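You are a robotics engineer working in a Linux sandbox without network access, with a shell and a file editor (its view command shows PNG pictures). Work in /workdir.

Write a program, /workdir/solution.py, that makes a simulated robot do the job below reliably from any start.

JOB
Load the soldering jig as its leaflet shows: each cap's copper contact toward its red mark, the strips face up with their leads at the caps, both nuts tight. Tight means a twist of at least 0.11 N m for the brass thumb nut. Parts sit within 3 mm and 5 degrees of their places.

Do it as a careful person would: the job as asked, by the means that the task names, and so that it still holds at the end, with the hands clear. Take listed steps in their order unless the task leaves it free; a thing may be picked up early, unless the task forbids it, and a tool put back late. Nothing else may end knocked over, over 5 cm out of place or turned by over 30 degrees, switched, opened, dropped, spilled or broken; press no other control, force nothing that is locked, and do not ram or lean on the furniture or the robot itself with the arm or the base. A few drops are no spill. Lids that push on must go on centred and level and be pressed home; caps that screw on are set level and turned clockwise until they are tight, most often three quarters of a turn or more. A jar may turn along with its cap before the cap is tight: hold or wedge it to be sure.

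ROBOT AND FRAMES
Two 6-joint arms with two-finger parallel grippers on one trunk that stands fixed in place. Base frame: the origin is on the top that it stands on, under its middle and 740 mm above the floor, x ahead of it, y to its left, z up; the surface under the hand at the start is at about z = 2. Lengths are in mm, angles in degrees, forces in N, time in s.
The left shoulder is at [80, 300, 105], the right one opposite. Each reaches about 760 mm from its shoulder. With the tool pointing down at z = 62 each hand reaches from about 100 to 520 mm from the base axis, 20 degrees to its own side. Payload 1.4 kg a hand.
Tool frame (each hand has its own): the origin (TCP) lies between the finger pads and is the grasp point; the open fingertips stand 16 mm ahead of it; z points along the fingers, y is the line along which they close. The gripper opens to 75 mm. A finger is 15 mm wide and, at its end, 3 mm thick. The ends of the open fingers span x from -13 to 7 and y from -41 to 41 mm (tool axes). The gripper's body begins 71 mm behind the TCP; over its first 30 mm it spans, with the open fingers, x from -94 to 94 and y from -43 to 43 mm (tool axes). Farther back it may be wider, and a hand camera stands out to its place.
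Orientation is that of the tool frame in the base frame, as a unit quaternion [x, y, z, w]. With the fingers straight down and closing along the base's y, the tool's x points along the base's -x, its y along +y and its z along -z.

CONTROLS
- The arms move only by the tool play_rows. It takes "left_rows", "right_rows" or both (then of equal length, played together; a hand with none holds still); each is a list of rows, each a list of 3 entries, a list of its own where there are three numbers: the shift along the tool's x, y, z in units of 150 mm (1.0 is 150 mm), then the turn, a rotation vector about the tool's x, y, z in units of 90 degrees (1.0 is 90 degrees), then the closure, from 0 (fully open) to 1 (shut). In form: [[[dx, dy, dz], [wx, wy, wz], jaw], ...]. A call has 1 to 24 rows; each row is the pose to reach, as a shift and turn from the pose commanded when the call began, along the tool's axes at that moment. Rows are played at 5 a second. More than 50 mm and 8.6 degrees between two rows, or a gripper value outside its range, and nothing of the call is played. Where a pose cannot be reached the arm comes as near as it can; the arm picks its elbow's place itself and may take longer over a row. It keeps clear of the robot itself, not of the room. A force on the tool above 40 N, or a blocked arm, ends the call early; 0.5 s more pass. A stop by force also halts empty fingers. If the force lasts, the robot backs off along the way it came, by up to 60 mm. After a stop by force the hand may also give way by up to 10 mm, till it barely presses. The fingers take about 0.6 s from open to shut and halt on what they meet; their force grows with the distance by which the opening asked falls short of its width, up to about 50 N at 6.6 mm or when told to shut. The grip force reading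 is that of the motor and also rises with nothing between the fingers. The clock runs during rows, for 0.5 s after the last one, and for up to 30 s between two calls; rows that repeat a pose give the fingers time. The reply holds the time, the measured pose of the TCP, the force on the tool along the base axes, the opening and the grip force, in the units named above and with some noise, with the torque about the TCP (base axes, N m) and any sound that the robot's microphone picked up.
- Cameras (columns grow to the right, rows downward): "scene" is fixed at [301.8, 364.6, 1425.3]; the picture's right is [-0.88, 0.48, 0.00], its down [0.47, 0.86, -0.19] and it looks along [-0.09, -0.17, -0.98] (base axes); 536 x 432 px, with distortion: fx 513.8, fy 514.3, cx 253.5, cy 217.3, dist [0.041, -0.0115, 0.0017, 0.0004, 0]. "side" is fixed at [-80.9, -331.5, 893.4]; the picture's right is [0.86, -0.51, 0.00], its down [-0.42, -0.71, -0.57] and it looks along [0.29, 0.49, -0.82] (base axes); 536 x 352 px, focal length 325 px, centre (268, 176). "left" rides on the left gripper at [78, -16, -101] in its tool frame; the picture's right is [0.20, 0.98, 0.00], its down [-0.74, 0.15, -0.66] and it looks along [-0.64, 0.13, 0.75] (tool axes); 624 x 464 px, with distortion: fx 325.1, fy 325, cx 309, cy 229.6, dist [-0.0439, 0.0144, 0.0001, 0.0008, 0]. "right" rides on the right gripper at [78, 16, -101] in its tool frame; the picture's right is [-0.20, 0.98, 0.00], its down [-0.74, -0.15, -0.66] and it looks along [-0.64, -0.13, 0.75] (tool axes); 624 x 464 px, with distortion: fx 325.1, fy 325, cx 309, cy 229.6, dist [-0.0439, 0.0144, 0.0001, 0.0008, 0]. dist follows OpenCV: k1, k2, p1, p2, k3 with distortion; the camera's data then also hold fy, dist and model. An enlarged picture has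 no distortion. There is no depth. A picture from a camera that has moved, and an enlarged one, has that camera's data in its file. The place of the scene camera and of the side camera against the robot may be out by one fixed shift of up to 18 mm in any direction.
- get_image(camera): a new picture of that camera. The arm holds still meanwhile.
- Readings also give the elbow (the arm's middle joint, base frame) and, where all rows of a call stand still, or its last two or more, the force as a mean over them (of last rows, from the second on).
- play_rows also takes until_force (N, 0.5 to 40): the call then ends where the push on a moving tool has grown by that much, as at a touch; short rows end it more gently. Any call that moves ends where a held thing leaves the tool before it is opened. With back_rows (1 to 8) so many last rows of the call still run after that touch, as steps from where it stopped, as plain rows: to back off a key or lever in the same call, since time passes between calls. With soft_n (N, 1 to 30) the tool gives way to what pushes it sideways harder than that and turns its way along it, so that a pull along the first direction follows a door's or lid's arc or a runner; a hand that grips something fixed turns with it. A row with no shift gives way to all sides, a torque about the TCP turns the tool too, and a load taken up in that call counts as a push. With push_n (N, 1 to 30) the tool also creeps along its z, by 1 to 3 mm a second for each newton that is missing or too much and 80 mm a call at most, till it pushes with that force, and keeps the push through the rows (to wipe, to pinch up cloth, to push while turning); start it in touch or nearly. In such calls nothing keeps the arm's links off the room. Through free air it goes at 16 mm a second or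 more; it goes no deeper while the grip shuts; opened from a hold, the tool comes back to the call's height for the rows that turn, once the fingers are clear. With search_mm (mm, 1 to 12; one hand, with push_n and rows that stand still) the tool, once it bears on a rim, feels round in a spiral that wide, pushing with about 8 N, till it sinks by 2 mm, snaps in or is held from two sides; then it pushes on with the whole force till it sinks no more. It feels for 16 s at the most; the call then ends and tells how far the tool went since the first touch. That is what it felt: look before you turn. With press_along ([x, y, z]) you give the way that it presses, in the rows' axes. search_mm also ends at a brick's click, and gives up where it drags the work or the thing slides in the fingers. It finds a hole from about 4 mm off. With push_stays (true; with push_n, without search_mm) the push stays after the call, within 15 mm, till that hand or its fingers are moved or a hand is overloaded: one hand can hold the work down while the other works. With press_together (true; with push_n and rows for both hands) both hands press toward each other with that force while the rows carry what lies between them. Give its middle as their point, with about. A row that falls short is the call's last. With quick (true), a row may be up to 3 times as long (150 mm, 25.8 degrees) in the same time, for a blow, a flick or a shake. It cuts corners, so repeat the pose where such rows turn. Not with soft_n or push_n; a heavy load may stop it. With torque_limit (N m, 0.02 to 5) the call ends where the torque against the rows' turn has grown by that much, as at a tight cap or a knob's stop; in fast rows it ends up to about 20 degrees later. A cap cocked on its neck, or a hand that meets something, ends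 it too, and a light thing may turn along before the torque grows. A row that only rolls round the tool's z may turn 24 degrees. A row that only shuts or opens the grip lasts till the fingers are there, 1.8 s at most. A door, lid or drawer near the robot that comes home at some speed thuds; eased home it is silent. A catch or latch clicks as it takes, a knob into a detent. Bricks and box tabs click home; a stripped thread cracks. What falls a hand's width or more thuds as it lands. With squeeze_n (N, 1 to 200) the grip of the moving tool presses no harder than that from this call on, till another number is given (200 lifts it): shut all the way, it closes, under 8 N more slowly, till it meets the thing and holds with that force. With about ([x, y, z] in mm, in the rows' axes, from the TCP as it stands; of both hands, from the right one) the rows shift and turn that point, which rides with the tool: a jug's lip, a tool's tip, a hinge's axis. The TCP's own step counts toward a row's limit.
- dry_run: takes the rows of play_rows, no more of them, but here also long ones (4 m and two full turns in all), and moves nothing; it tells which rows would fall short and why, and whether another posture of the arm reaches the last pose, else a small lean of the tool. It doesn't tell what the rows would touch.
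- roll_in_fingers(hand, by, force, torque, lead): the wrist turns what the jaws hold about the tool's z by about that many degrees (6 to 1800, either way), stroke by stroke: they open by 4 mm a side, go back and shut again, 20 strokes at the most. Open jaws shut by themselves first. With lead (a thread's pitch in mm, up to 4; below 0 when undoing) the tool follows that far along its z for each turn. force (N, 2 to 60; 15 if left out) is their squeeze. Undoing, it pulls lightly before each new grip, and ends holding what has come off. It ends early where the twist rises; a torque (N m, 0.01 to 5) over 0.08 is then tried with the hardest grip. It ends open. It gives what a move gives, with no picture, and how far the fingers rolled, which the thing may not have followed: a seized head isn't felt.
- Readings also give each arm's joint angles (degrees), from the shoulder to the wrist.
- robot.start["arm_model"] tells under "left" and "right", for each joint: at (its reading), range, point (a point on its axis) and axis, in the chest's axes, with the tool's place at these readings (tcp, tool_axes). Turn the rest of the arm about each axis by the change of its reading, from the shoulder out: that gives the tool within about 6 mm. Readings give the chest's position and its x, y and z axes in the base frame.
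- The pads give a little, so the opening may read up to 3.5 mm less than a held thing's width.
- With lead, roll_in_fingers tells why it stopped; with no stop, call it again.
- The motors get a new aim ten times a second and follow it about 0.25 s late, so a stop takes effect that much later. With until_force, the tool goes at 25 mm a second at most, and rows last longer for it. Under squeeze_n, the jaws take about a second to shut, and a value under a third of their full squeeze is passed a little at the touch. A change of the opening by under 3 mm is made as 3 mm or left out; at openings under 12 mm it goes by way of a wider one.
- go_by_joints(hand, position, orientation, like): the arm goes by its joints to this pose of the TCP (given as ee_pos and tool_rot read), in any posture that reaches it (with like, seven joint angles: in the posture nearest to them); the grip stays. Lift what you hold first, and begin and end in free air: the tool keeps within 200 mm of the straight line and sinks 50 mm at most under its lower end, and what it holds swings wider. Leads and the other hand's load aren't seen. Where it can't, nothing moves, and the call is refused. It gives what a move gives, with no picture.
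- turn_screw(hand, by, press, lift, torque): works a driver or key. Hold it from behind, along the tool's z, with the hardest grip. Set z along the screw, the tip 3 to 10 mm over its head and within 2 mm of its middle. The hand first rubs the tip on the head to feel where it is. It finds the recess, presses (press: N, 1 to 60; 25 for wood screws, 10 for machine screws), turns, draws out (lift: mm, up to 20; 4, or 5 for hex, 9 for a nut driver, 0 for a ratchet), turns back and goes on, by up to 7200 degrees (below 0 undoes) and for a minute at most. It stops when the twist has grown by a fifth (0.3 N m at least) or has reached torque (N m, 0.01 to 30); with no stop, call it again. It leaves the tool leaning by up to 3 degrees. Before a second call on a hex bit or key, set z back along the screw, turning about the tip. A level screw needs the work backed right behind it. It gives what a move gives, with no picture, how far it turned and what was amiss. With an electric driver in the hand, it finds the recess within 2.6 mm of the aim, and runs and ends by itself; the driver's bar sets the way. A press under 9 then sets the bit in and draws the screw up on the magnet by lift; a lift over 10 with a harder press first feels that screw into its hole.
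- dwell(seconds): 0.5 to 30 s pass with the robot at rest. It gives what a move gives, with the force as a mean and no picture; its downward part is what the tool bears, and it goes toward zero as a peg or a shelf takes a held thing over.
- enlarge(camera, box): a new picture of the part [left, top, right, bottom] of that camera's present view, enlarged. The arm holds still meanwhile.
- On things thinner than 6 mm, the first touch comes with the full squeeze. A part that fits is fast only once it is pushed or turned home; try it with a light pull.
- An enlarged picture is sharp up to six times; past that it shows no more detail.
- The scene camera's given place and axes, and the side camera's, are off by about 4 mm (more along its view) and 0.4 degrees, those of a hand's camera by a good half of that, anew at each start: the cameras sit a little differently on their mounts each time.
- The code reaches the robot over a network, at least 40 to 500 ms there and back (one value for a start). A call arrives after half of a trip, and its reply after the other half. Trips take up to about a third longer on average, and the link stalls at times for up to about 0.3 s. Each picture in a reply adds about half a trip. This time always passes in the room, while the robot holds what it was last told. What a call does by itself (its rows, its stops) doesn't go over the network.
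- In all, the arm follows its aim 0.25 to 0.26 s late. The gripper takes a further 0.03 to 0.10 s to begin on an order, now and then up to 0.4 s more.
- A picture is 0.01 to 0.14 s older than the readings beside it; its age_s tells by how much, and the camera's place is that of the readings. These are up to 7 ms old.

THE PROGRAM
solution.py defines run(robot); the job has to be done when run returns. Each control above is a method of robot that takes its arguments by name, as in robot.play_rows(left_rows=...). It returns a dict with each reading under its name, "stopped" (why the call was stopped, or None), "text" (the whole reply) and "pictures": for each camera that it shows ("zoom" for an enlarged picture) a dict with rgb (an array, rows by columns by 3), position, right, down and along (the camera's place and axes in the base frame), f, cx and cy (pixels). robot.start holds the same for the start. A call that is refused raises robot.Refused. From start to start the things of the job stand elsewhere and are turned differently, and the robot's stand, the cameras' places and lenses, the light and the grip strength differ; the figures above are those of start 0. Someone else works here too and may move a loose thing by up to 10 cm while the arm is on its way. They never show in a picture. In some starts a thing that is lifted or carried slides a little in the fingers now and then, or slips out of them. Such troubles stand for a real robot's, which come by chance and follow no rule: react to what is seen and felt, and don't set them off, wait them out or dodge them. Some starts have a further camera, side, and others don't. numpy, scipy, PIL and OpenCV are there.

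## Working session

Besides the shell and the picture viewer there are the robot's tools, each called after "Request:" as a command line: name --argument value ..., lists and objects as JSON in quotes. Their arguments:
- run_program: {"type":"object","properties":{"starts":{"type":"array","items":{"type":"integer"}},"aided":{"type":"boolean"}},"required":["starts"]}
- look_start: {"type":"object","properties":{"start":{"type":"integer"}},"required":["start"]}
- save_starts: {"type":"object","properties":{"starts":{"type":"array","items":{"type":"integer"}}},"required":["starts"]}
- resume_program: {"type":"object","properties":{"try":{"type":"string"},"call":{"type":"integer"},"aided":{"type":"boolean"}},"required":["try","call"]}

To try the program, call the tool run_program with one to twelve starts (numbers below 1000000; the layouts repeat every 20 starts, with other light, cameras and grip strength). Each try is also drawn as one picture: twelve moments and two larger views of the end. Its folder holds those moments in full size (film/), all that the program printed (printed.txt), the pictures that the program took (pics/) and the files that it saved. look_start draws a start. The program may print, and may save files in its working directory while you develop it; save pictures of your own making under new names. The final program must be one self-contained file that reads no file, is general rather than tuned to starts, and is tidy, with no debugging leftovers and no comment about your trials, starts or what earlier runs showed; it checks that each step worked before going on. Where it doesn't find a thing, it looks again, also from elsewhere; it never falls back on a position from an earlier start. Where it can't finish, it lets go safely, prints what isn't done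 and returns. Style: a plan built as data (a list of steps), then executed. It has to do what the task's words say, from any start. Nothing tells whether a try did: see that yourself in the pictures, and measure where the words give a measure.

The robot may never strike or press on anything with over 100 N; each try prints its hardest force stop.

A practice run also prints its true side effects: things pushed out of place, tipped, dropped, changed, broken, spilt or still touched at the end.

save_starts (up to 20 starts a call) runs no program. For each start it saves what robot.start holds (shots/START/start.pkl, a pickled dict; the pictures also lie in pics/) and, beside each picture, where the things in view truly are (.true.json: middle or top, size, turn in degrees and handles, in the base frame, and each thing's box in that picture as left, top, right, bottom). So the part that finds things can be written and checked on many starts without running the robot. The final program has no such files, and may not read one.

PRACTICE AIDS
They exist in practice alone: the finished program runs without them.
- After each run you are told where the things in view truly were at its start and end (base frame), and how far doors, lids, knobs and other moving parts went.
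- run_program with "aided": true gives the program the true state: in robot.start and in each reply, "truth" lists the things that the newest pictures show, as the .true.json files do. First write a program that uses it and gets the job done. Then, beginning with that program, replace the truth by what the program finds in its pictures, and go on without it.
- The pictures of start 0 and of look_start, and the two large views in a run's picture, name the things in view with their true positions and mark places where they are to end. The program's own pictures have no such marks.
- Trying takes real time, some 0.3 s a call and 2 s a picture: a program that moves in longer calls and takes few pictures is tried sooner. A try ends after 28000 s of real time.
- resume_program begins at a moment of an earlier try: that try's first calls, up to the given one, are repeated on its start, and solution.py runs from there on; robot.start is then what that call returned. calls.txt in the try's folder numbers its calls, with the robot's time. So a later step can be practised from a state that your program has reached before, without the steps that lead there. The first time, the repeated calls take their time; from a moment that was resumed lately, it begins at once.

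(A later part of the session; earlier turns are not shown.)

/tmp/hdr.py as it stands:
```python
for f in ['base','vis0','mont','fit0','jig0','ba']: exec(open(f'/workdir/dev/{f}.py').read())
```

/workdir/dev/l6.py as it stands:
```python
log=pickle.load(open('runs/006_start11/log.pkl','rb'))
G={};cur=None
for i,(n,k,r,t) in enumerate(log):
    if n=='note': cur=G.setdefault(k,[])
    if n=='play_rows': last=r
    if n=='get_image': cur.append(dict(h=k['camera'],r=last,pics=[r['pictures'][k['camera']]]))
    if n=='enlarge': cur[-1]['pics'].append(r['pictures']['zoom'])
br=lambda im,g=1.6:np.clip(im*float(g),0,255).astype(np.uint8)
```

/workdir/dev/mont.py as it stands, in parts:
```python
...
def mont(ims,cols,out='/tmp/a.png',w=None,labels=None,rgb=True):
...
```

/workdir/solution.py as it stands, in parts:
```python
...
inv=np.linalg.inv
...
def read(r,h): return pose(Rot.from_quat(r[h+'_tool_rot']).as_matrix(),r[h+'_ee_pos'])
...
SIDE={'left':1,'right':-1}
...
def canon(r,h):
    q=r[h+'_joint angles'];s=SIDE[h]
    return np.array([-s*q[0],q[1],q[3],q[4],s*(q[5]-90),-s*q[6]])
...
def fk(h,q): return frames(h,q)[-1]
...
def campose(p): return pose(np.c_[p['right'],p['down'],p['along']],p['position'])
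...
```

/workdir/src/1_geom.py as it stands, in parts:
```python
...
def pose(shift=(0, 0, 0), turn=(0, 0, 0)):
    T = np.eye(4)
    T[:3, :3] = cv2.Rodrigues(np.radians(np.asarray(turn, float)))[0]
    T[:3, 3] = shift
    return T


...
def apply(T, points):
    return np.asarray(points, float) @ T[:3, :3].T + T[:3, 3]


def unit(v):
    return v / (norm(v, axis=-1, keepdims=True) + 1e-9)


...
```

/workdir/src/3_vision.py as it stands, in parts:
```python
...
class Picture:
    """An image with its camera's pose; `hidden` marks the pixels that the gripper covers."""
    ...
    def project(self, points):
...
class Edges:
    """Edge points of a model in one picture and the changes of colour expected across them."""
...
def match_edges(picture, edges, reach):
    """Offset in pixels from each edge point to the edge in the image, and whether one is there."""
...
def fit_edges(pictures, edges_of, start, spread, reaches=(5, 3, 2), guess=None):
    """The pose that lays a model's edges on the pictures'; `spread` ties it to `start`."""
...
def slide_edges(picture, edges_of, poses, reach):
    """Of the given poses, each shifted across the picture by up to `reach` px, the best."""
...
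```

View /tmp/a.png

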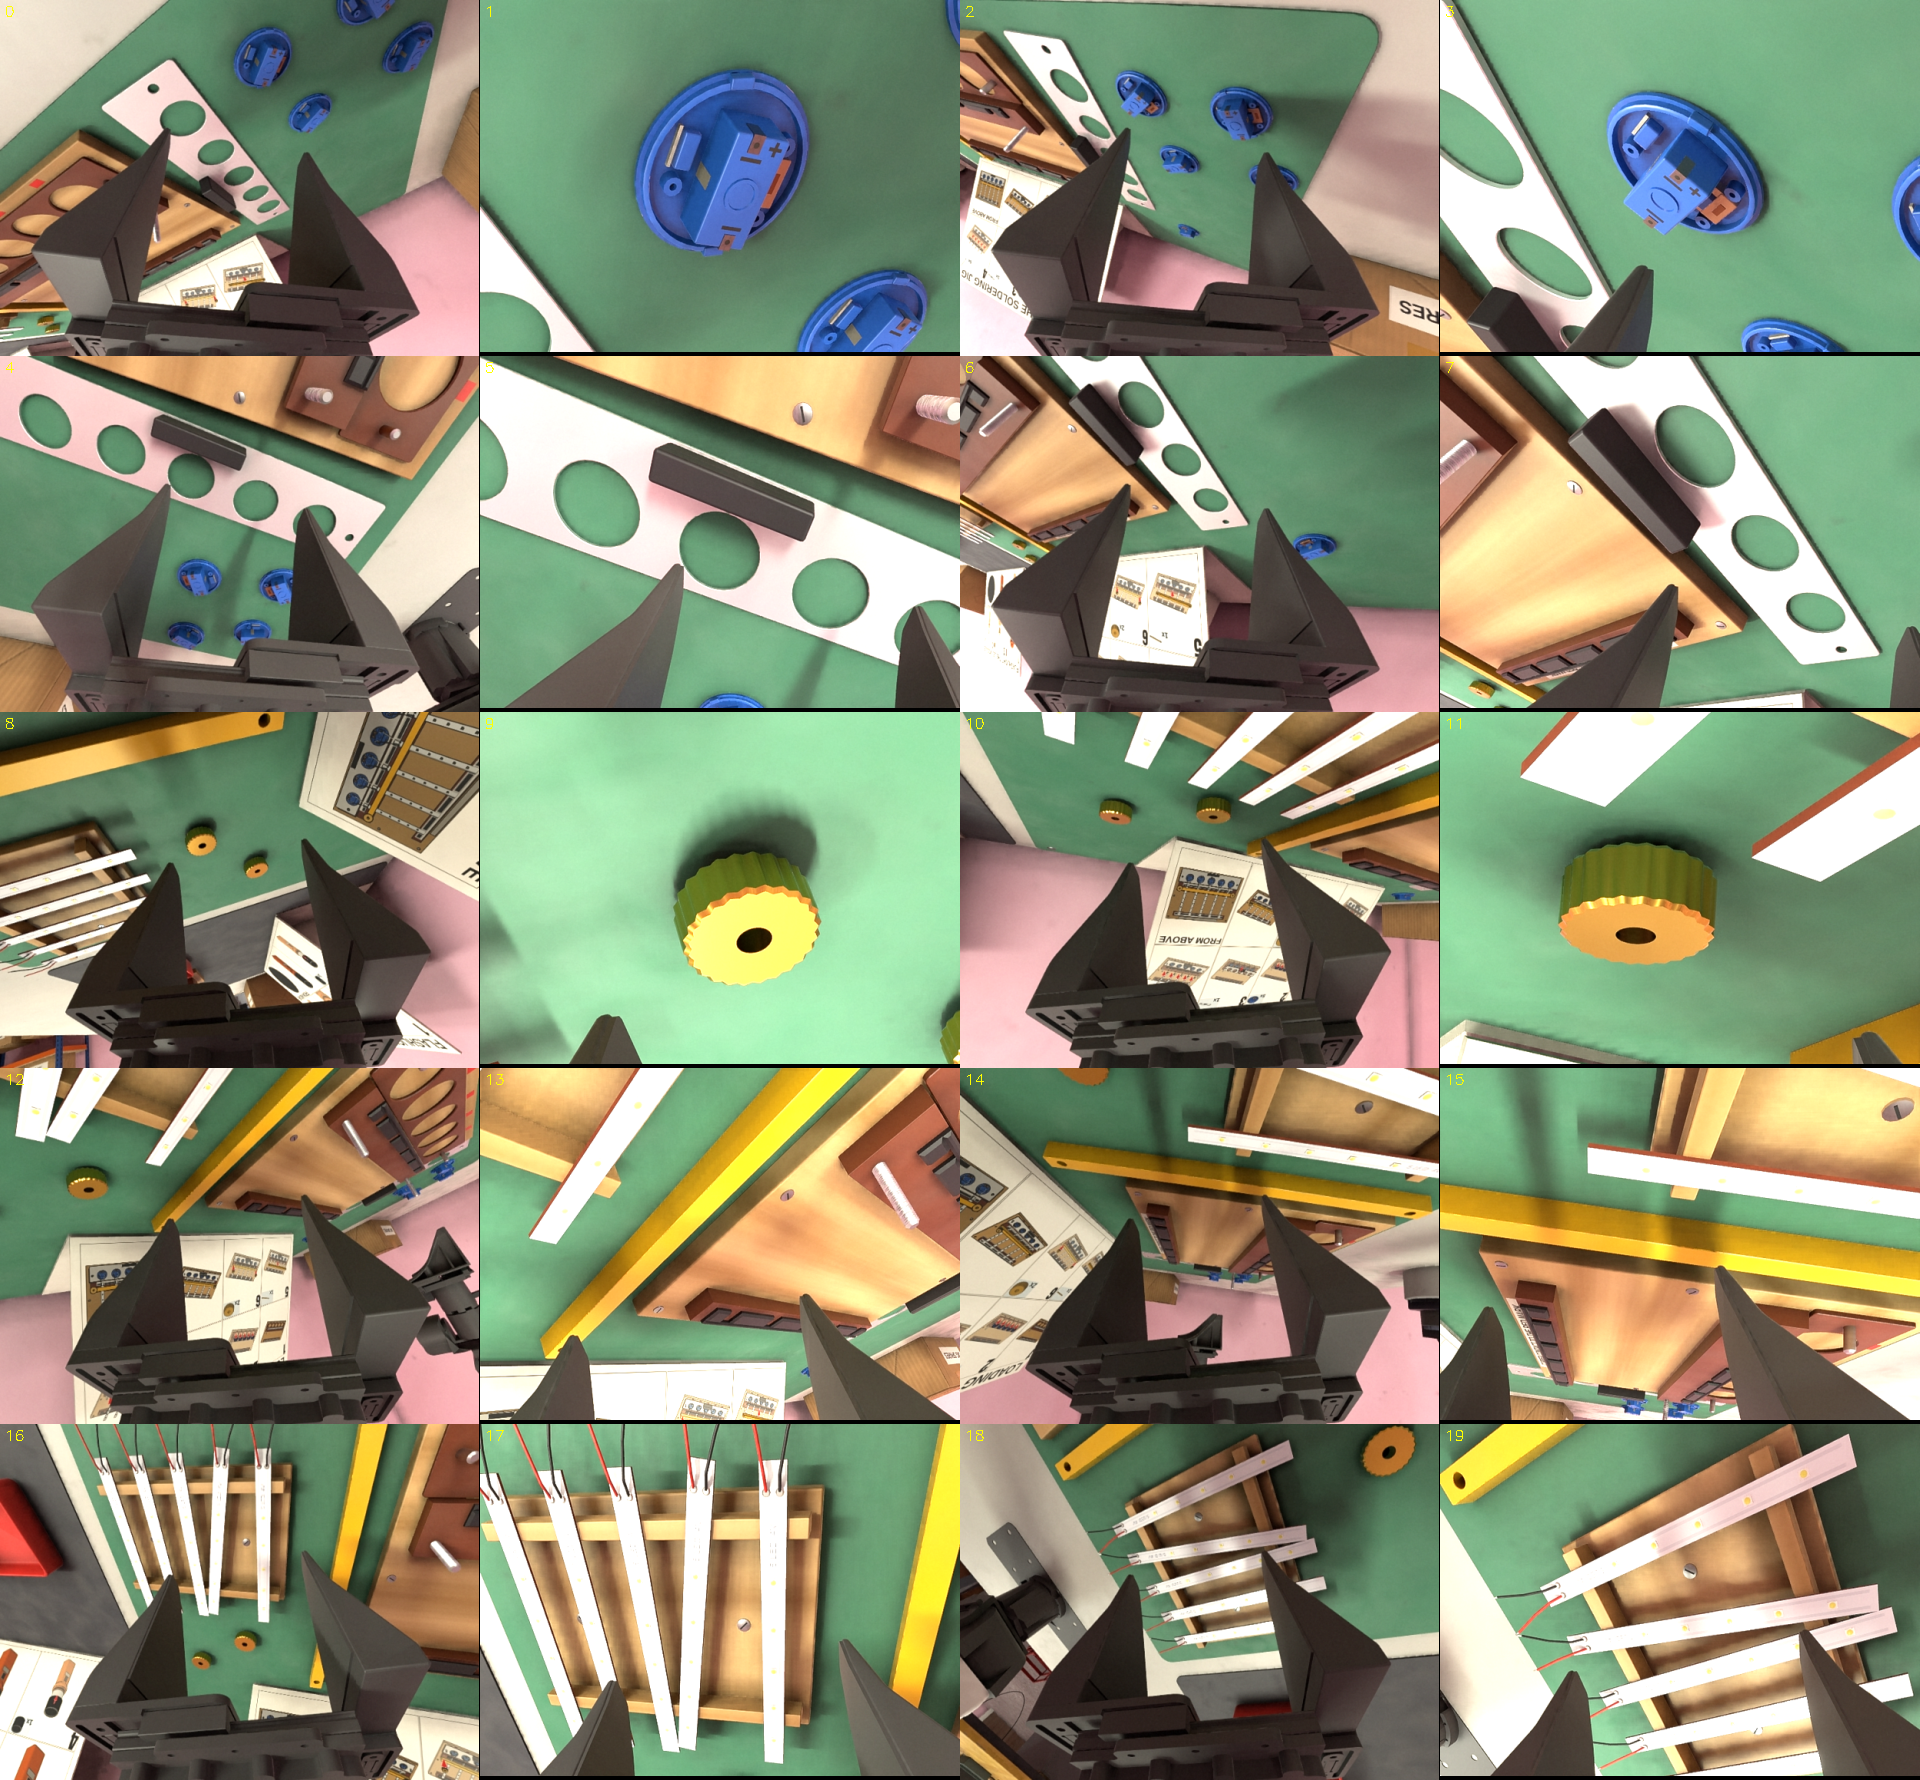

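```bash
cd /workdir; tail -22 runs/008_start1/solution.py | cut -c1-220; cat > /tmp/t.py <<'E'
exec(open('/tmp/hdr.py').read())
ims=[]
for s in range(20):
    S=pickle.load(open(f'shots/{s}/start.pkl','rb'))
    o=[]
    for h in SIDE:
        q=canon(S,h); T=read(S,h); o+=list(fk(h,q)[:3,3]-T[:3,3]); X=inv(T)@campose(S['pictures'][h]); o+=list(X[:3,3])+[S['pictures'][h]['f']]
    print(s,np.array(o),S['chest position'],list(S['pictures']), S['pictures']['scene']['rgb'].shape, S['pictures']['scene']['f'])
    ims.append(S['pictures']['scene']['rgb'])
print(S['arm_model'])
mont(ims,5,w=400)
exec(open('dev/l6.py').read())
ims=[]
for g in G['own'][:4]+G['own'][-2:]: ims+=[br(p['rgb'],2) for p in g['pics']]
mont(ims,6,'/tmp/b.png',w=330)
E
python3 /tmp/t.py
```

```text
    a,b=ik(h,A),ik(h,B)
    for n in range(1,200):
        Ts=[fk(h,a+(b-a)*i/n) for i in range(n+1)]
        if all(np.linalg.norm((inv(P)@Q)[:3,3])<40 and np.linalg.norm(vec((inv(P)@Q)[:3,:3]))<8 for P,Q in zip(Ts,Ts[1:])): return Ts[1:]
Arm.play=play
def travel(s,T,hold=3): return s.play(jpath(s.h,s.cmd,T)+[T]*hold)
Arm.travel=travel
def campose(p): return pose(np.c_[p['right'],p['down'],p['along']],p['position'])
def jaws(s,w,**k):
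    s.jaw=float(np.clip(1-w/75,0,1)); return s.play([s.cmd]*5,**k)
Arm.jaws=jaws
def zoomat(R,cam,p,X,half):
    u,v=project(p,X); H,W=p['rgb'].shape[:2]; hw=half*W/H
    u=np.clip(u,hw,W-hw);v=np.clip(v,half,H-half)
    return R.enlarge(camera=cam,box=[int(u-hw),int(v-half),int(u+hw),int(v+half)])['pictures']['zoom']
def run(robot):
    R=Rec(robot); L=Arm(R,'left'); h='left'
    try:
        T=tool([300,130,100],0); L.travel(T,6); q0=ik(h,T); s=np.array([.5,.7,.7,1,1,1])
        for a in np.r_[np.arange(0,1.3,.07),np.arange(1.3,-1.3,-.1),np.arange(-1.3,1.3,.25),np.arange(1.3,-1.3,-.4)]:
            L.play([fk(h,q0+a*s)]*2)
    finally: R.save()
0 [   0.24   -0.05    0.18   77.23  -16.28 -100.04  325.1     0.08    0.24   -0.24   78.32   15.78 -100.65  325.1 ] [0.1, -0.0, 105.1] ['scene', 'right', 'left', 'side'] (432, 536, 3) 513.8
1 [   0.05    0.12   -0.28   77.23  -16.18  -99.99  325.1     0.33   -0.12    0.07   78.72   15.97 -100.65  325.1 ] [0.1, 0.1, 105.1] ['scene', 'right', 'left', 'side'] (432, 536, 3) 524.4
2 [   0.01    0.02   -0.12   79.04  -16.56 -100.1   325.1    -0.02   -0.3    -0.36   78.03   16.38 -100.67  325.1 ] [-0.0, -0.0, 105.0] ['scene', 'right', 'left', 'side'] (432, 536, 3) 603.3
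3 [  -0.14    0.05    0.1    78.24  -15.68 -100.41  325.1    -0.01   -0.13   -0.09   77.93   16.08 -100.64  325.1 ] [-0.2, -0.1, 105.1] ['scene', 'right', 'left', 'side'] (432, 536, 3) 397.2
4 [  -0.09    0.03   -0.25   79.13  -16.36 -100.08  325.1    -0.26   -0.24    0.09   78.53   16.17 -100.68  325.1 ] [0.0, 0.0, 105.0] ['scene', 'right', 'left', 'side'] (432, 536, 3) 443.2
5 [   0.12    0.44    0.38   77.26  -15.92 -100.22  325.1    -0.44   -0.05   -0.1    78.55   15.92 -101.    325.1 ] [0.0, 0.1, 104.9] ['scene', 'right', 'left', 'side'] (432, 536, 3) 453.9
6 [  -0.48   -0.03   -0.28   78.02  -14.97  -99.88  325.1     0.26   -0.35   -0.2    77.75   15.73 -101.    325.1 ] [0.0, -0.0, 105.1] ['scene', 'right', 'left', 'side'] (432, 536, 3) 405.5
7 [   0.02   -0.36   -0.43   77.19  -15.13 -100.03  325.1     0.05    0.14    0.2    78.02   15.78 -101.04  325.1 ] [0.0, -0.2, 105.0] ['scene', 'right', 'left', 'side'] (432, 536, 3) 461.2
8 [   0.2    -0.33   -0.11   77.93  -16.87 -100.26  325.1    -0.16   -0.42    0.09   78.22   15.87 -100.63  325.1 ] [0.1, -0.0, 104.9] ['scene', 'right', 'left', 'side'] (432, 536, 3) 560.8
9 [   0.03   -0.11    0.1    77.95  -17.38 -100.33  325.1     0.31   -0.04    0.14   78.06   16.22 -100.93  325.1 ] [-0.0, -0.1, 105.0] ['scene', 'right', 'left', 'side'] (432, 536, 3) 405.3
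10 [   0.06   -0.26   -0.     77.29  -16.13 -100.26  325.1    -0.08    0.27    0.37   78.22   15.88 -100.9   325.1 ] [0.0, 0.0, 104.8] ['scene', 'right', 'left', 'side'] (432, 536, 3) 603.3
11 [  -0.05   -0.2     0.42   77.6   -17.03 -100.29  325.1     0.03   -0.01    0.16   78.33   16.37 -100.66  325.1 ] [0.0, -0.1, 105.0] ['scene', 'right', 'left', 'side'] (432, 536, 3) 446.1
12 [   0.39   -0.24    0.56   76.92  -15.68 -100.59  325.1    -0.26   -0.33    0.1    78.52   15.57 -100.75  325.1 ] [0.2, -0.2, 105.0] ['scene', 'right', 'left', 'side'] (432, 536, 3) 603.3
13 [   0.3    -0.07   -0.34   78.69  -15.73 -100.51  325.1     0.03   -0.21    0.16   78.03   16.38 -100.7   325.1 ] [0.2, 0.1, 105.0] ['scene', 'right', 'left', 'side'] (432, 536, 3) 537.3
14 [  -0.12    0.05   -0.15   78.54  -17.27 -100.23  325.1    -0.36    0.06   -0.03   78.26   16.52 -100.9   325.1 ] [-0.0, 0.1, 105.1] ['scene', 'right', 'left', 'side'] (432, 536, 3) 577.0
15 [   0.23    0.02   -0.33   78.9   -16.43 -100.18  325.1    -0.23    0.08   -0.57   78.36   16.52 -100.44  325.1 ] [0.1, 0.0, 105.0] ['scene', 'right', 'left', 'side'] (432, 536, 3) 560.2
16 [  -0.23    0.13   -0.39   79.43  -16.36 -100.17  325.1     0.16   -0.29    0.4    77.89   16.54 -101.    325.1 ] [0.1, -0.0, 105.1] ['scene', 'right', 'left', 'side'] (432, 536, 3) 603.3
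17 [   0.05   -0.2     0.25   78.19  -15.23 -100.21  325.1    -0.14   -0.     -0.1    77.93   16.38 -100.7   325.1 ] [0.1, -0.1, 105.2] ['scene', 'right', 'left', 'side'] (432, 536, 3) 525.7
18 [  -0.22    0.13   -0.05   78.52  -15.17  -99.91  325.1    -0.26   -0.34    0.09   78.03   16.18 -100.57  325.1 ] [0.1, -0.1, 105.0] ['scene', 'right', 'left', 'side'] (432, 536, 3) 441.5
19 [   0.28    0.35    0.23   78.57  -17.11 -100.46  325.1    -0.26   -0.05   -0.12   78.13   16.68 -100.99  325.1 ] [-0.2, -0.1, 105.1] ['scene', 'right', 'left', 'side'] (432, 536, 3) 445.0
{'left': {'at': [0.24, 24.88, 0.0, 72.84, 81.8, 89.47, 0.8], 'range': [[-148.0, 173.0], [-88.0, 118.0], [0.0, 0.0], [2.0, 175.0], [-88.0, 88.0], [2.0, 178.0], [-118.0, 118.0]], 'point': [[60.0, 300.0, -40.9], [80.0, 299.9, 0.0], [80.0, 299.9, 0.0], [191.0, 299.4, 239.5], [441.9, 298.4, 266.1], [482.0, 298.2, 192.4], [442.8, 298.1, 156.8]], 'axis': [[0.0, 0.0, -1.0], [0.0042, 1.0, 0.0], [0.0, 0.0, 0.0], [0.0042, 1.0, 0.0], [0.0042, 1.0, 0.0], [1.0, -0.0042, 0.0084], [-0.0083, 0.0093, 0.9999]], 'slides': [False, False, False, False, False, False, False], 'tcp': [399.9, 296.4, 25.4], 'tool_axes': [[-0.9999, -0.0098, -0.0082], [-0.0097, 0.9999, -0.0094], [0.0083, -0.0093, -0.9999]]}, 'right': {'at': [0.21, 24.89, 0.0, 72.79, 81.96, 89.49, 0.76], 'range': [[-148.0, 173.0], [-88.0, 118.0], [0.0, 0.0], [2.0, 175.0], [-88.0, 88.0], [2.0, 178.0], [-118.0, 118.0]], 'point': [[60.0, -300.0, -40.9], [80.0, -299.9, 0.0], [80.0, -299.9, 0.0], [191.1, -299.5, 239.5], [441.9, -298.5, 266.3], [481.9, -298.4, 192.5], [442.6, -298.3, 157.0]], 'axis': [[0.0, 0.0, 1.0], [-0.0037, 1.0, 0.0], [0.0, 0.0, 0.0], [-0.0037, 1.0, 0.0], [-0.0037, 1.0, 0.0], [-1.0, -0.0037, -0.0064], [0.0064, 0.0089, -0.9999]], 'slides': [False, False, False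, False, False, False, False], 'tcp': [399.4, -296.7, 25.7], 'tool_axes': [[-0.9999, 0.0095, -0.0063], [0.0094, 0.9999, 0.009], [0.0064, 0.0089, -0.9999]]}}
```

View /tmp/a.png

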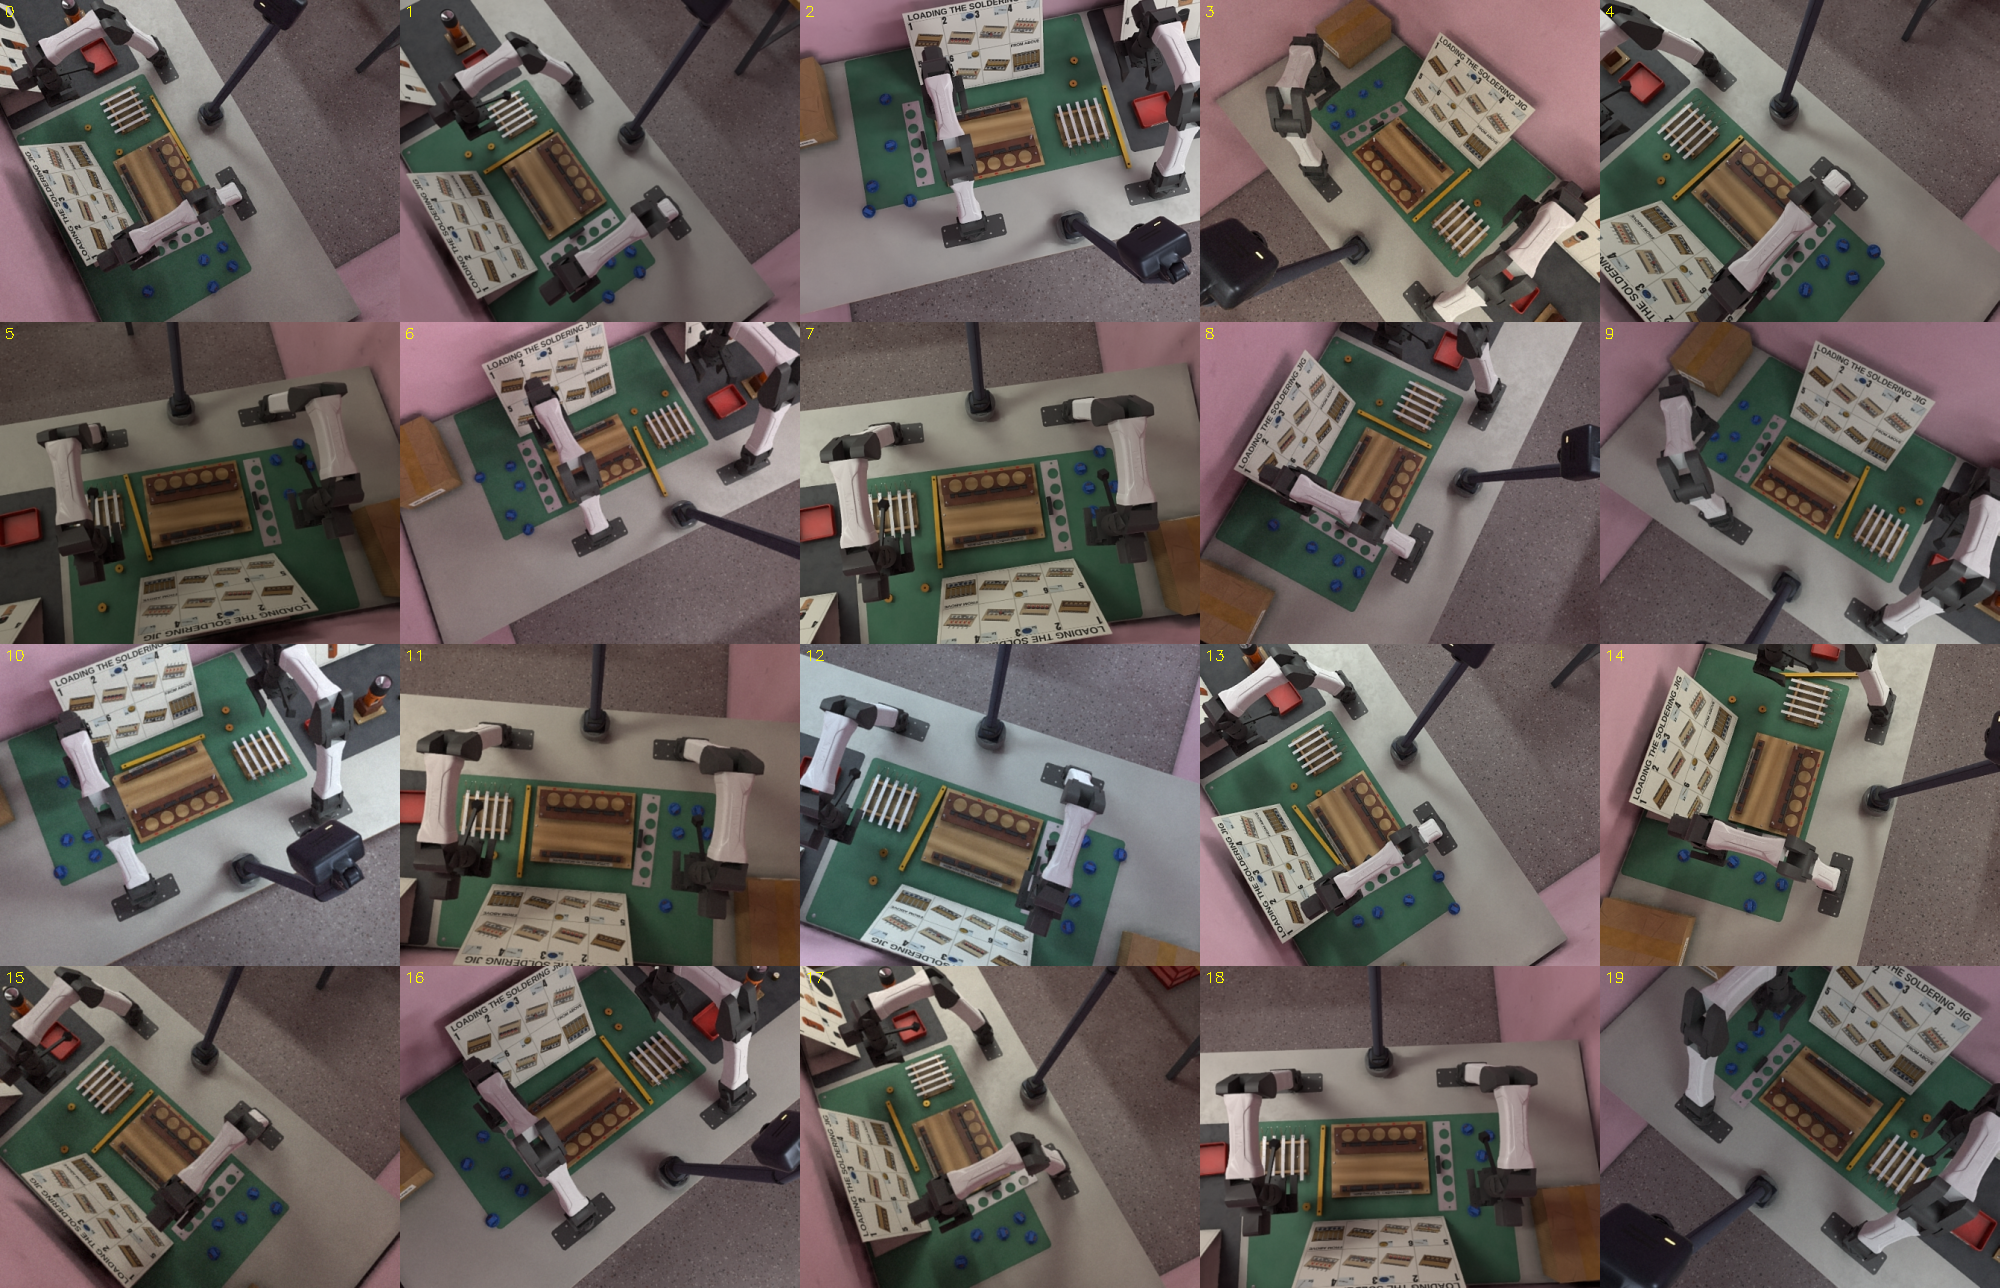

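View /tmp/b.png

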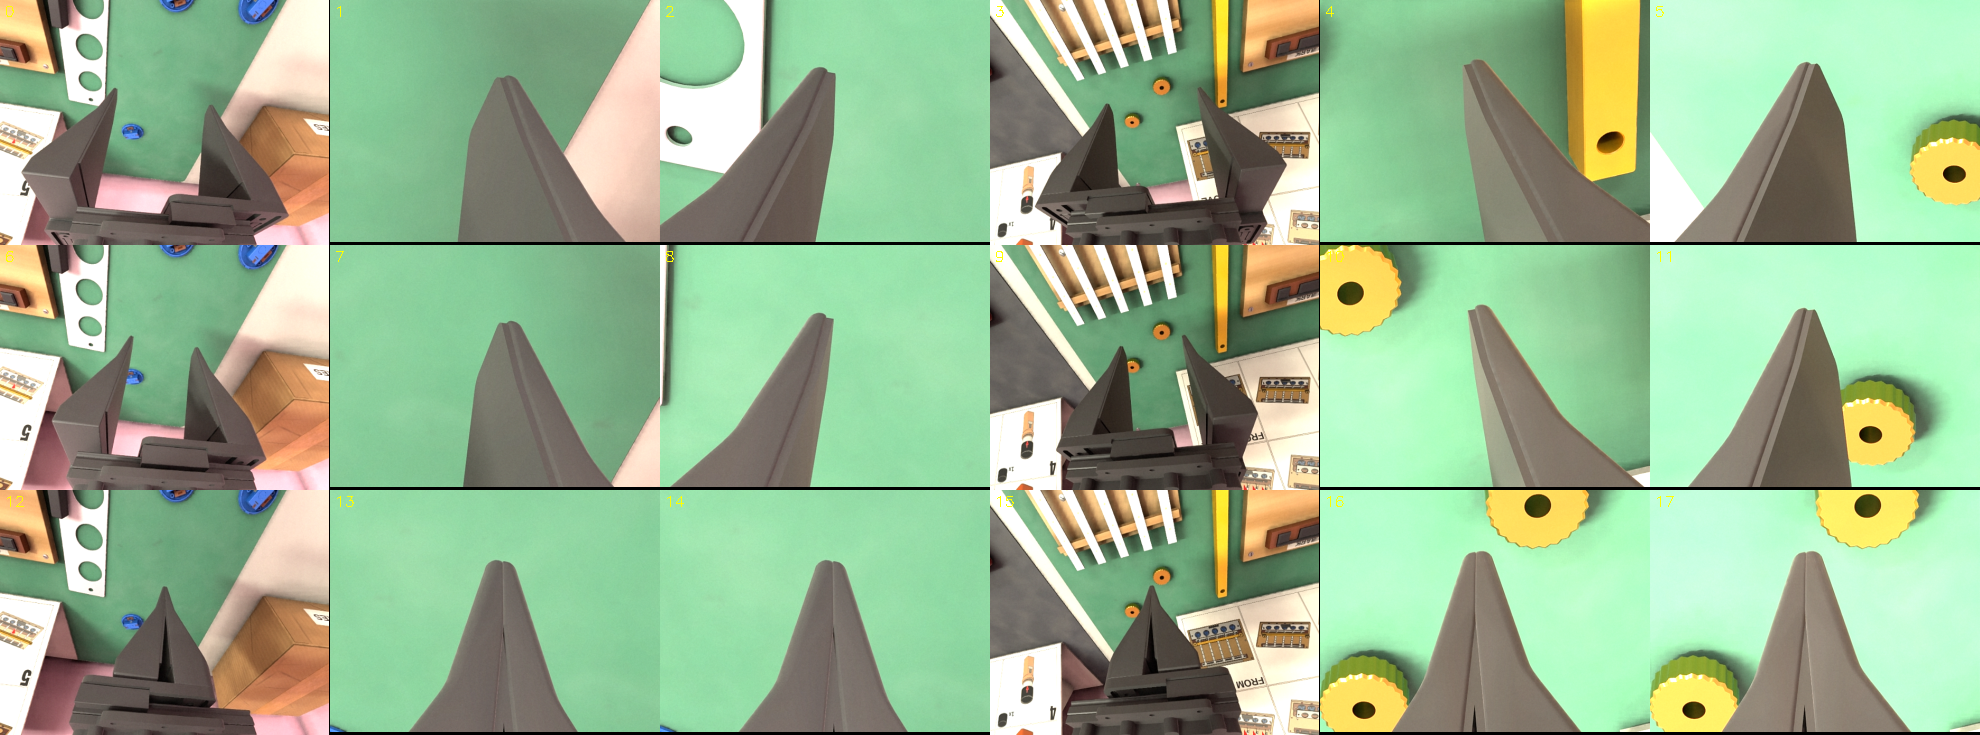

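```bash
cd /workdir; cat > /tmp/t.py <<'E'
exec(open('/tmp/hdr.py').read())
exec(open('dev/l6.py').read())
from scipy.optimize import least_squares
from scipy.spatial import ConvexHull
for s in range(20):
    S=pickle.load(open(f'shots/{s}/start.pkl','rb')); print(s,S['left_ee_pos'],S['right_ee_pos'],S['left_tool_rot'],S['right_tool_rot'])
obs=[]
for g in G['own']:
    h=g['h']; T=read(g['r'],h); w=g['r'][h+'_gripper_width']
    if w<20: continue
    for s,p in zip((1,-1),g['pics'][1:]):
        im=cv2.GaussianBlur(p['rgb'].astype(np.float32),(0,0),1); m=((im[...,1]-im[...,0]<12)&(im.mean(2)<100)&(im[...,0]-im[...,2]<30)).astype(np.uint8)
        c=max(cv2.findContours(m,cv2.RETR_EXTERNAL,cv2.CHAIN_APPROX_NONE)[0],key=len)[:,0].astype(float)
        tip=c[c[:,1].argmin()]; c=c[np.linalg.norm(c-tip,axis=1)<235][::3]
        obs.append((h,T,w,s,p,c))
def verts(x):
    return np.array([[x[0],0,x[1]],[x[2],0,x[3]],[x[4],x[5],x[6]],[x[7],x[8],-25+16],[x[9],0,-9],[x[10],x[11],x[12]],[6,0,-9]])
x0=np.array([4.24,15.1,-5.9,14.8,4.5,2.6,15.6,5,7.7,-27,4.5,1.2,16, 0,0,0.])
def res(x):
    o=[]
    for h,T,w,s,p,c in obs:
        V=verts(x)*[1,s,1]+[0,s*w/2,0]+(x[13:16] if h=='right' else 0)
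        uv=project(p,apply(T,V)); H=ConvexHull(uv); o.append((c@H.equations[:,:2].T+H.equations[:,2]).max(1)+.5)
    return np.r_[np.concatenate(o),(x-x0)*1.]
r=least_squares(res,x0,loss='soft_l1'); print(verts(r.x),r.x[13:],np.percentile(abs(r.fun),[50,90,99]))
E
python3 /tmp/t.py
```

```text
0 [399.3, 296.8, 116.1] [399.2, -296.4, 130.5] [-0.004, 1.0, -0.004, 0.003] [0.004, 1.0, 0.004, 0.003]
1 [399.9, 296.7, 123.2] [399.7, -296.7, 130.8] [-0.004, 1.0, -0.004, 0.004] [0.004, 1.0, 0.004, 0.003]
2 [399.7, 297.1, 130.3] [399.3, -296.6, 130.5] [-0.004, 1.0, -0.003, 0.005] [0.004, 1.0, 0.005, 0.004]
3 [216.1, 508.3, 129.6] [399.2, -296.7, 131.1] [-0.004, 1.0, -0.002, -0.006] [0.004, 1.0, 0.004, 0.003]
4 [399.3, 296.5, 114.4] [399.5, -296.8, 130.6] [-0.004, 1.0, -0.003, 0.003] [0.004, 1.0, 0.003, 0.003]
5 [399.8, 296.6, 116.7] [400.1, -296.7, 130.6] [-0.005, 1.0, -0.003, 0.004] [0.005, 1.0, 0.004, 0.004]
6 [399.8, 295.9, 130.1] [399.4, -296.4, 130.7] [-0.004, 1.0, -0.005, 0.004] [0.005, 1.0, 0.004, 0.004]
7 [400.0, 296.3, 131.3] [399.6, -296.3, 130.3] [-0.003, 1.0, -0.005, 0.005] [0.004, 1.0, 0.004, 0.003]
8 [399.5, 296.2, 130.3] [399.4, -296.7, 130.6] [-0.004, 1.0, -0.005, 0.004] [0.004, 1.0, 0.003, 0.004]
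9 [215.1, 509.7, 130.4] [399.3, -297.0, 130.8] [-0.004, 1.0, 0.0, -0.005] [0.005, 1.0, 0.003, 0.004]
10 [399.2, 296.2, 121.0] [400.1, -296.5, 130.5] [-0.003, 1.0, -0.005, 0.004] [0.004, 1.0, 0.004, 0.004]
11 [399.7, 296.8, 130.2] [400.0, -297.1, 130.7] [-0.003, 1.0, -0.004, 0.004] [0.004, 1.0, 0.004, 0.005]
12 [399.2, 296.4, 114.4] [399.5, -296.5, 130.6] [-0.004, 1.0, -0.004, 0.004] [0.004, 1.0, 0.004, 0.003]
13 [399.4, 296.3, 130.4] [400.0, -296.9, 130.7] [-0.003, 1.0, -0.004, 0.004] [0.004, 1.0, 0.004, 0.004]
14 [399.4, 296.4, 130.4] [399.6, -297.1, 130.6] [-0.004, 1.0, -0.003, 0.004] [0.005, 1.0, 0.004, 0.004]
15 [399.5, 296.5, 133.7] [399.1, -297.2, 130.9] [-0.003, 1.0, -0.003, 0.003] [0.005, 1.0, 0.004, 0.003]
16 [399.5, 296.7, 112.9] [399.5, -296.9, 130.1] [-0.004, 1.0, -0.004, 0.005] [0.003, 1.0, 0.004, 0.004]
17 [399.6, 296.8, 121.1] [399.8, -296.9, 130.6] [-0.003, 1.0, -0.004, 0.004] [0.004, 1.0, 0.004, 0.004]
18 [400.0, 296.7, 133.1] [399.5, -296.7, 130.6] [-0.004, 1.0, -0.004, 0.004] [0.004, 1.0, 0.003, 0.003]
19 [399.8, 296.4, 130.2] [399.5, -296.7, 130.7] [-0.005, 1.0, -0.005, 0.004] [0.004, 1.0, 0.004, 0.004]
[[  1.6    0.    16.01]
 [ -5.96   0.    16.38]
 [ 25.     6.79   1.66]
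 [  0.72   0.27  -9.  ]
 [-38.78   0.    -9.  ]
 [  3.52   1.71  15.18]
 [  6.     0.    -9.  ]] [ 3.17  1.18 -2.05] [ 10.18  55.45 140.94]
```

```bash
cd /workdir; cat > dev/load.py <<'E'
import glob,pickle,json,time,sys
for f in sorted(glob.glob('/workdir/src/[0-9]_*.py')): exec(compile(open(f).read(),f,'exec'))
exec(open('/workdir/dev/mont.py').read())
np.set_printoptions(precision=2,suppress=True,linewidth=170)
br=lambda im,g=1.6:np.clip(im*float(g),0,255).astype(np.uint8)
def read(r,h):
    T=pose(r[h+'_ee_pos']); T[:3,:3]=Rotation.from_quat(r[h+'_tool_rot']).as_matrix(); return T
E
cat > /tmp/t.py <<'E'
exec(open('dev/load.py').read())
exec(open('dev/l6.py').read())
obs=[]
for g in G['own']:
    h=g['h']; T=read(g['r'],h); w=g['r'][h+'_gripper_width']
    if w<40: continue
    for s,p in zip((1,-1),g['pics'][1:]): obs.append((h,T,w,s,Picture(p)))
V0=np.array([[5,7.7,-9],[5,2.6,15.4],[4.24,0,15.1],[-5.9,0,14.8],[-16.5,0,4]])
def wire(V,s,w):
    V=V*[1,s,1]+[0,s*w/2,0]; P=[];D=[]
    for a,b,n in zip(V,V[1:],(14,3,8,8)):
        t=np.linspace(0,1,n+2)[1:-1,None]; P.append(a+t*(b-a)); D.append(np.tile(b-a,(n,1)))
    return np.vstack(P),np.vstack(D),V.mean(0)
x=np.zeros(18)
def mod(x,h,T,w,s): 
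    P,D,c=wire(V0+x[:15].reshape(5,3),s,w); T=T@pose(x[15:]*(h=='right')); return apply(T,P),D@T[:3,:3].T,apply(T,c)
for reach in (45,30,15,8,5,4):
    M=[]
    for h,T,w,s,p in obs:
        P,D,c=mod(x,h,T,w,s); uv=p.project(P); n=unit(p.project(P+.01*D)-uv)[:,::-1]*(1,-1); n*=np.sign((n*(uv-p.project(c))).sum(1))[:,None]
        ch=np.tile(unit(np.array([LOG_COLOURS[k]-LOG_COLOURS['black'] for k in('mat','table')])),(len(uv),1,1))
        o,f=match_edges(p,Edges(P,uv,n,ch),reach); M.append((uv+o[:,None]*n,n,f))
    def res(x):
        return np.r_[np.concatenate([((p.project(mod(x,h,T,w,s)[0])-t)*n).sum(1)[f] for (h,T,w,s,p),(t,n,f) in zip(obs,M)]),x[:15]/np.array([.5,1,.5, .5,1,.5, .3,.01,.3, .3,.01,.3, 1,.01,.1])]
    r=least_squares(res,x,loss='cauchy',f_scale=reach/4); x=r.x; print(x[15:],np.percentile(abs(r.fun),[50,90]))
print(V0+x[:15].reshape(5,3))
ims=[]
for h,T,w,s,p in obs:
    im=br(p.rgb)
    for u in p.project(mod(x,h,T,w,s)[0]): cv2.circle(im,tuple(int(a) for a in u),2,(255,0,0),-1)
    ims.append(im)
mont(ims,4,w=450)
E
python3 /tmp/t.py
```

```text
[-0.93 -0.87  4.05] [1.72 5.39]
[-0.96 -0.97  4.45] [1.24 4.67]
[-0.97 -1.03  4.56] [0.8  4.26]
[-0.95 -1.03  4.52] [0.65 4.38]
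[-0.94 -1.02  4.49] [0.58 2.88]
[-0.94 -1.02  4.47] [0.48 2.14]
[[  3.53   7.8   -8.99]
 [  3.81   2.9   17.28]
 [  3.39   0.    16.22]
 [ -7.46   0.32  16.97]
 [-18.01   0.     4.  ]]
```

View /tmp/a.png

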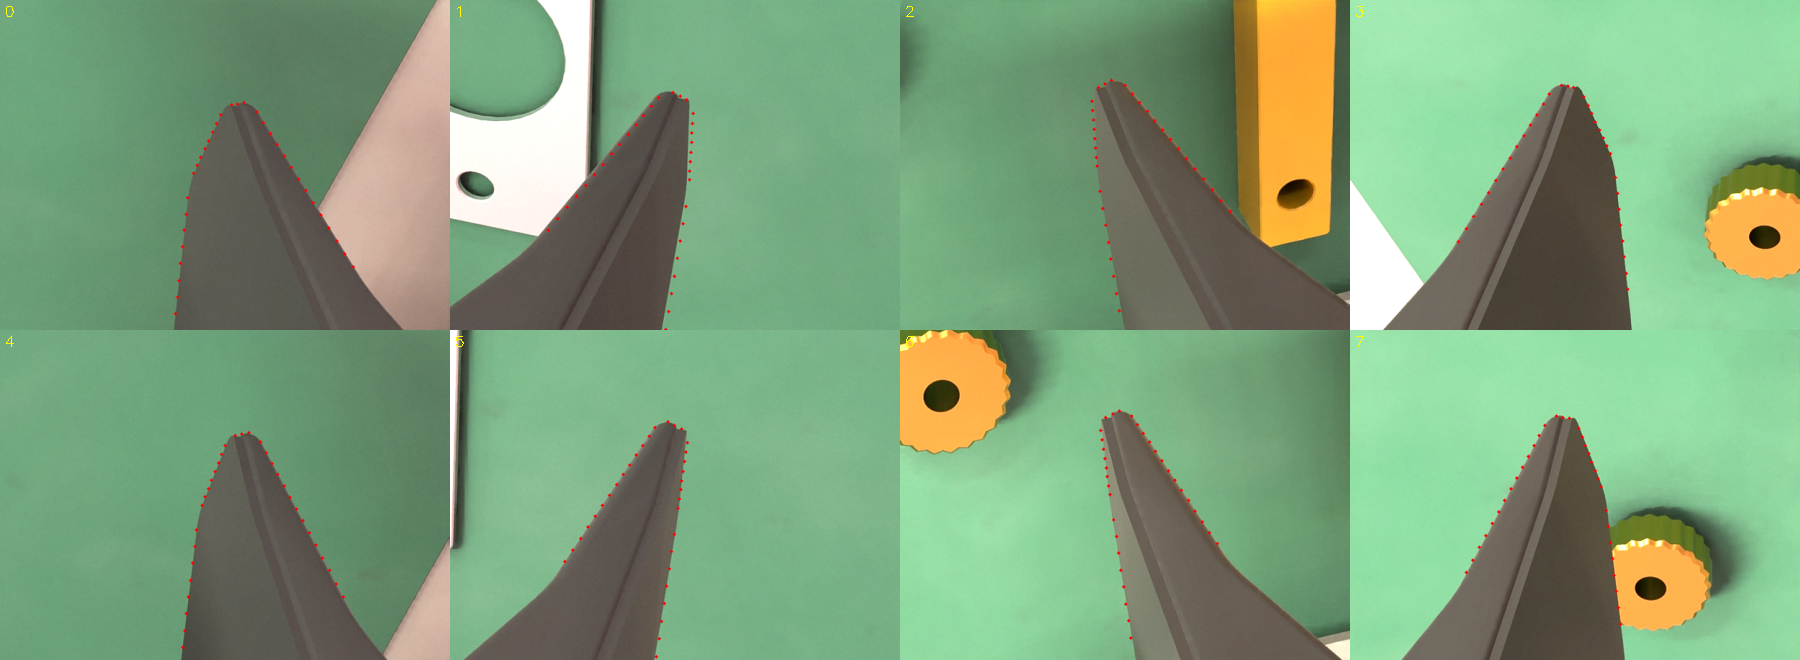

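```bash
cd /workdir; sed -i 's/^x=np.zeros(18)/x=np.zeros(19)/; s/T=T@pose(x\[15:\]\*(h==.right.))/T=T@pose(x[15:18] if h=="right" else [0,x[18],0])/' /tmp/t.py; cat >> /tmp/t.py <<'E'
V=V0+x[:15].reshape(5,3)
def finger_edges(p,T):
    out=[]
    for s in(1,-1):
        P,D,c=wire(V,s,75); uv=p.project(apply(T,P)); n=unit(p.project(apply(T,P+.01*D))-uv)[:,::-1]*(1,-1); n*=np.sign((n*(uv-p.project(apply(T,c)))).sum(1))[:,None]; out.append((P,uv,n))
    P,uv,n=(np.vstack(a) for a in zip(*out))
    return Edges(P,uv,n,np.tile(unit(np.array([LOG_COLOURS[k]-LOG_COLOURS['black'] for k in('mat','table')])),(len(uv),1,1)))
R=[];ims=[]
for s in range(20):
    S=pickle.load(open(f'shots/{s}/start.pkl','rb'))
    for h in('left','right'):
        p=Picture(S['pictures'][h]); T=read(S,h)
        g=slide_edges(p,finger_edges,[T],14); f=fit_edges([p],finger_edges,T,[3,3,3,.01,.01,.01],(4,3,2),g); d=(inv(T)@f.pose)[:3,3]; R.append(d); print(s,h,d,f.matched,round(f.share,2))
print(np.mean(R,0),np.std(R,0), np.mean(R[::2],0),np.mean(R[1::2],0))
E
python3 /tmp/t.py
```

```text
[-1.   -0.68  4.22 -0.34] [1.08 3.93]
[-1.05 -0.8   4.62 -0.31] [0.79 2.16]
[-1.11 -0.87  4.81 -0.29] [0.63 1.71]
[-1.12 -0.89  4.87 -0.28] [0.62 1.57]
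[-1.11 -0.9   4.89 -0.29] [0.54 1.58]
[-1.12 -0.9   4.91 -0.29] [0.45 1.6 ]
[[  4.44   7.18  -9.02]
 [  4.71   2.57  15.8 ]
 [  3.8   -0.    15.52]
 [ -6.42  -0.    15.5 ]
 [-16.87  -0.     4.  ]]
0 left [0.73 1.45 3.77] 57 0.86
0 right [ 0.97  1.01 -0.95] 51 0.77
1 left [ 3.45 -0.73  0.16] 66 1.0
1 right [2.68 1.11 1.69] 33 0.5
2 left [-0.85  0.76  3.97] 65 0.98
2 right [-0.69 -0.44  0.2 ] 59 0.89
3 left [-0.14  1.77 -0.78] 60 0.91
3 right [ 1.96  0.76 -0.91] 65 0.98
4 left [ 4.14 -0.81  1.01] 66 1.0
4 right [ 0.19 -1.97  2.34] 51 0.77
5 left [-0.65 -0.29 -1.93] 64 0.97
5 right [-0.62 -0.39  1.7 ] 66 1.0
6 left [ 0.94  2.71 -1.56] 64 0.97
6 right [ 3.39 -2.37 -0.58] 66 1.0
7 left [-2.88  1.99  2.42] 65 0.98
7 right [-0.36  1.1   1.09] 60 0.91
8 left [ 0.35 -0.63  2.65] 56 0.85
8 right [ 1.91 -0.1  -1.01] 53 0.8
9 left [-1.23  1.68 -0.69] 65 0.98
9 right [-0.47 -1.45  1.16] 53 0.8
10 left [0.41 1.21 2.28] 59 0.89
10 right [ 3.73  1.82 -1.01] 64 0.97
11 left [-0.05 -0.42  0.18] 64 0.97
11 right [-1.11 -0.94  4.76] 57 0.86
12 left [ 1.59  1.27 -0.26] 63 0.95
12 right [1.26 4.13 1.53] 42 0.64
13 left [3.03 0.47 0.55] 59 0.89
13 right [-0.02 -0.65  1.77] 51 0.77
14 left [ 0.85 -2.43 -4.14] 66 1.0
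14 right [ 0.    0.41 -1.11] 66 1.0
15 left [ 0.58 -0.74  0.69] 61 0.92
15 right [ 2.24 -1.06 -1.64] 55 0.83
16 left [3.39 2.24 2.4 ] 45 0.68
16 right [ 1.34 -1.41 -0.52] 49 0.74
17 left [-1.04 -0.33  0.16] 65 0.98
17 right [ 1.82 -0.65  0.28] 54 0.82
18 left [-2.21  0.47  1.72] 64 0.97
18 right [1.81 1.23 1.05] 41 0.62
19 left [1.04 0.51 1.39] 66 1.0
19 right [2.8  0.85 1.37] 55 0.83
[0.86 0.28 0.63] [1.66 1.39 1.75] [0.57 0.51 0.7 ] [1.14 0.05 0.56]
```

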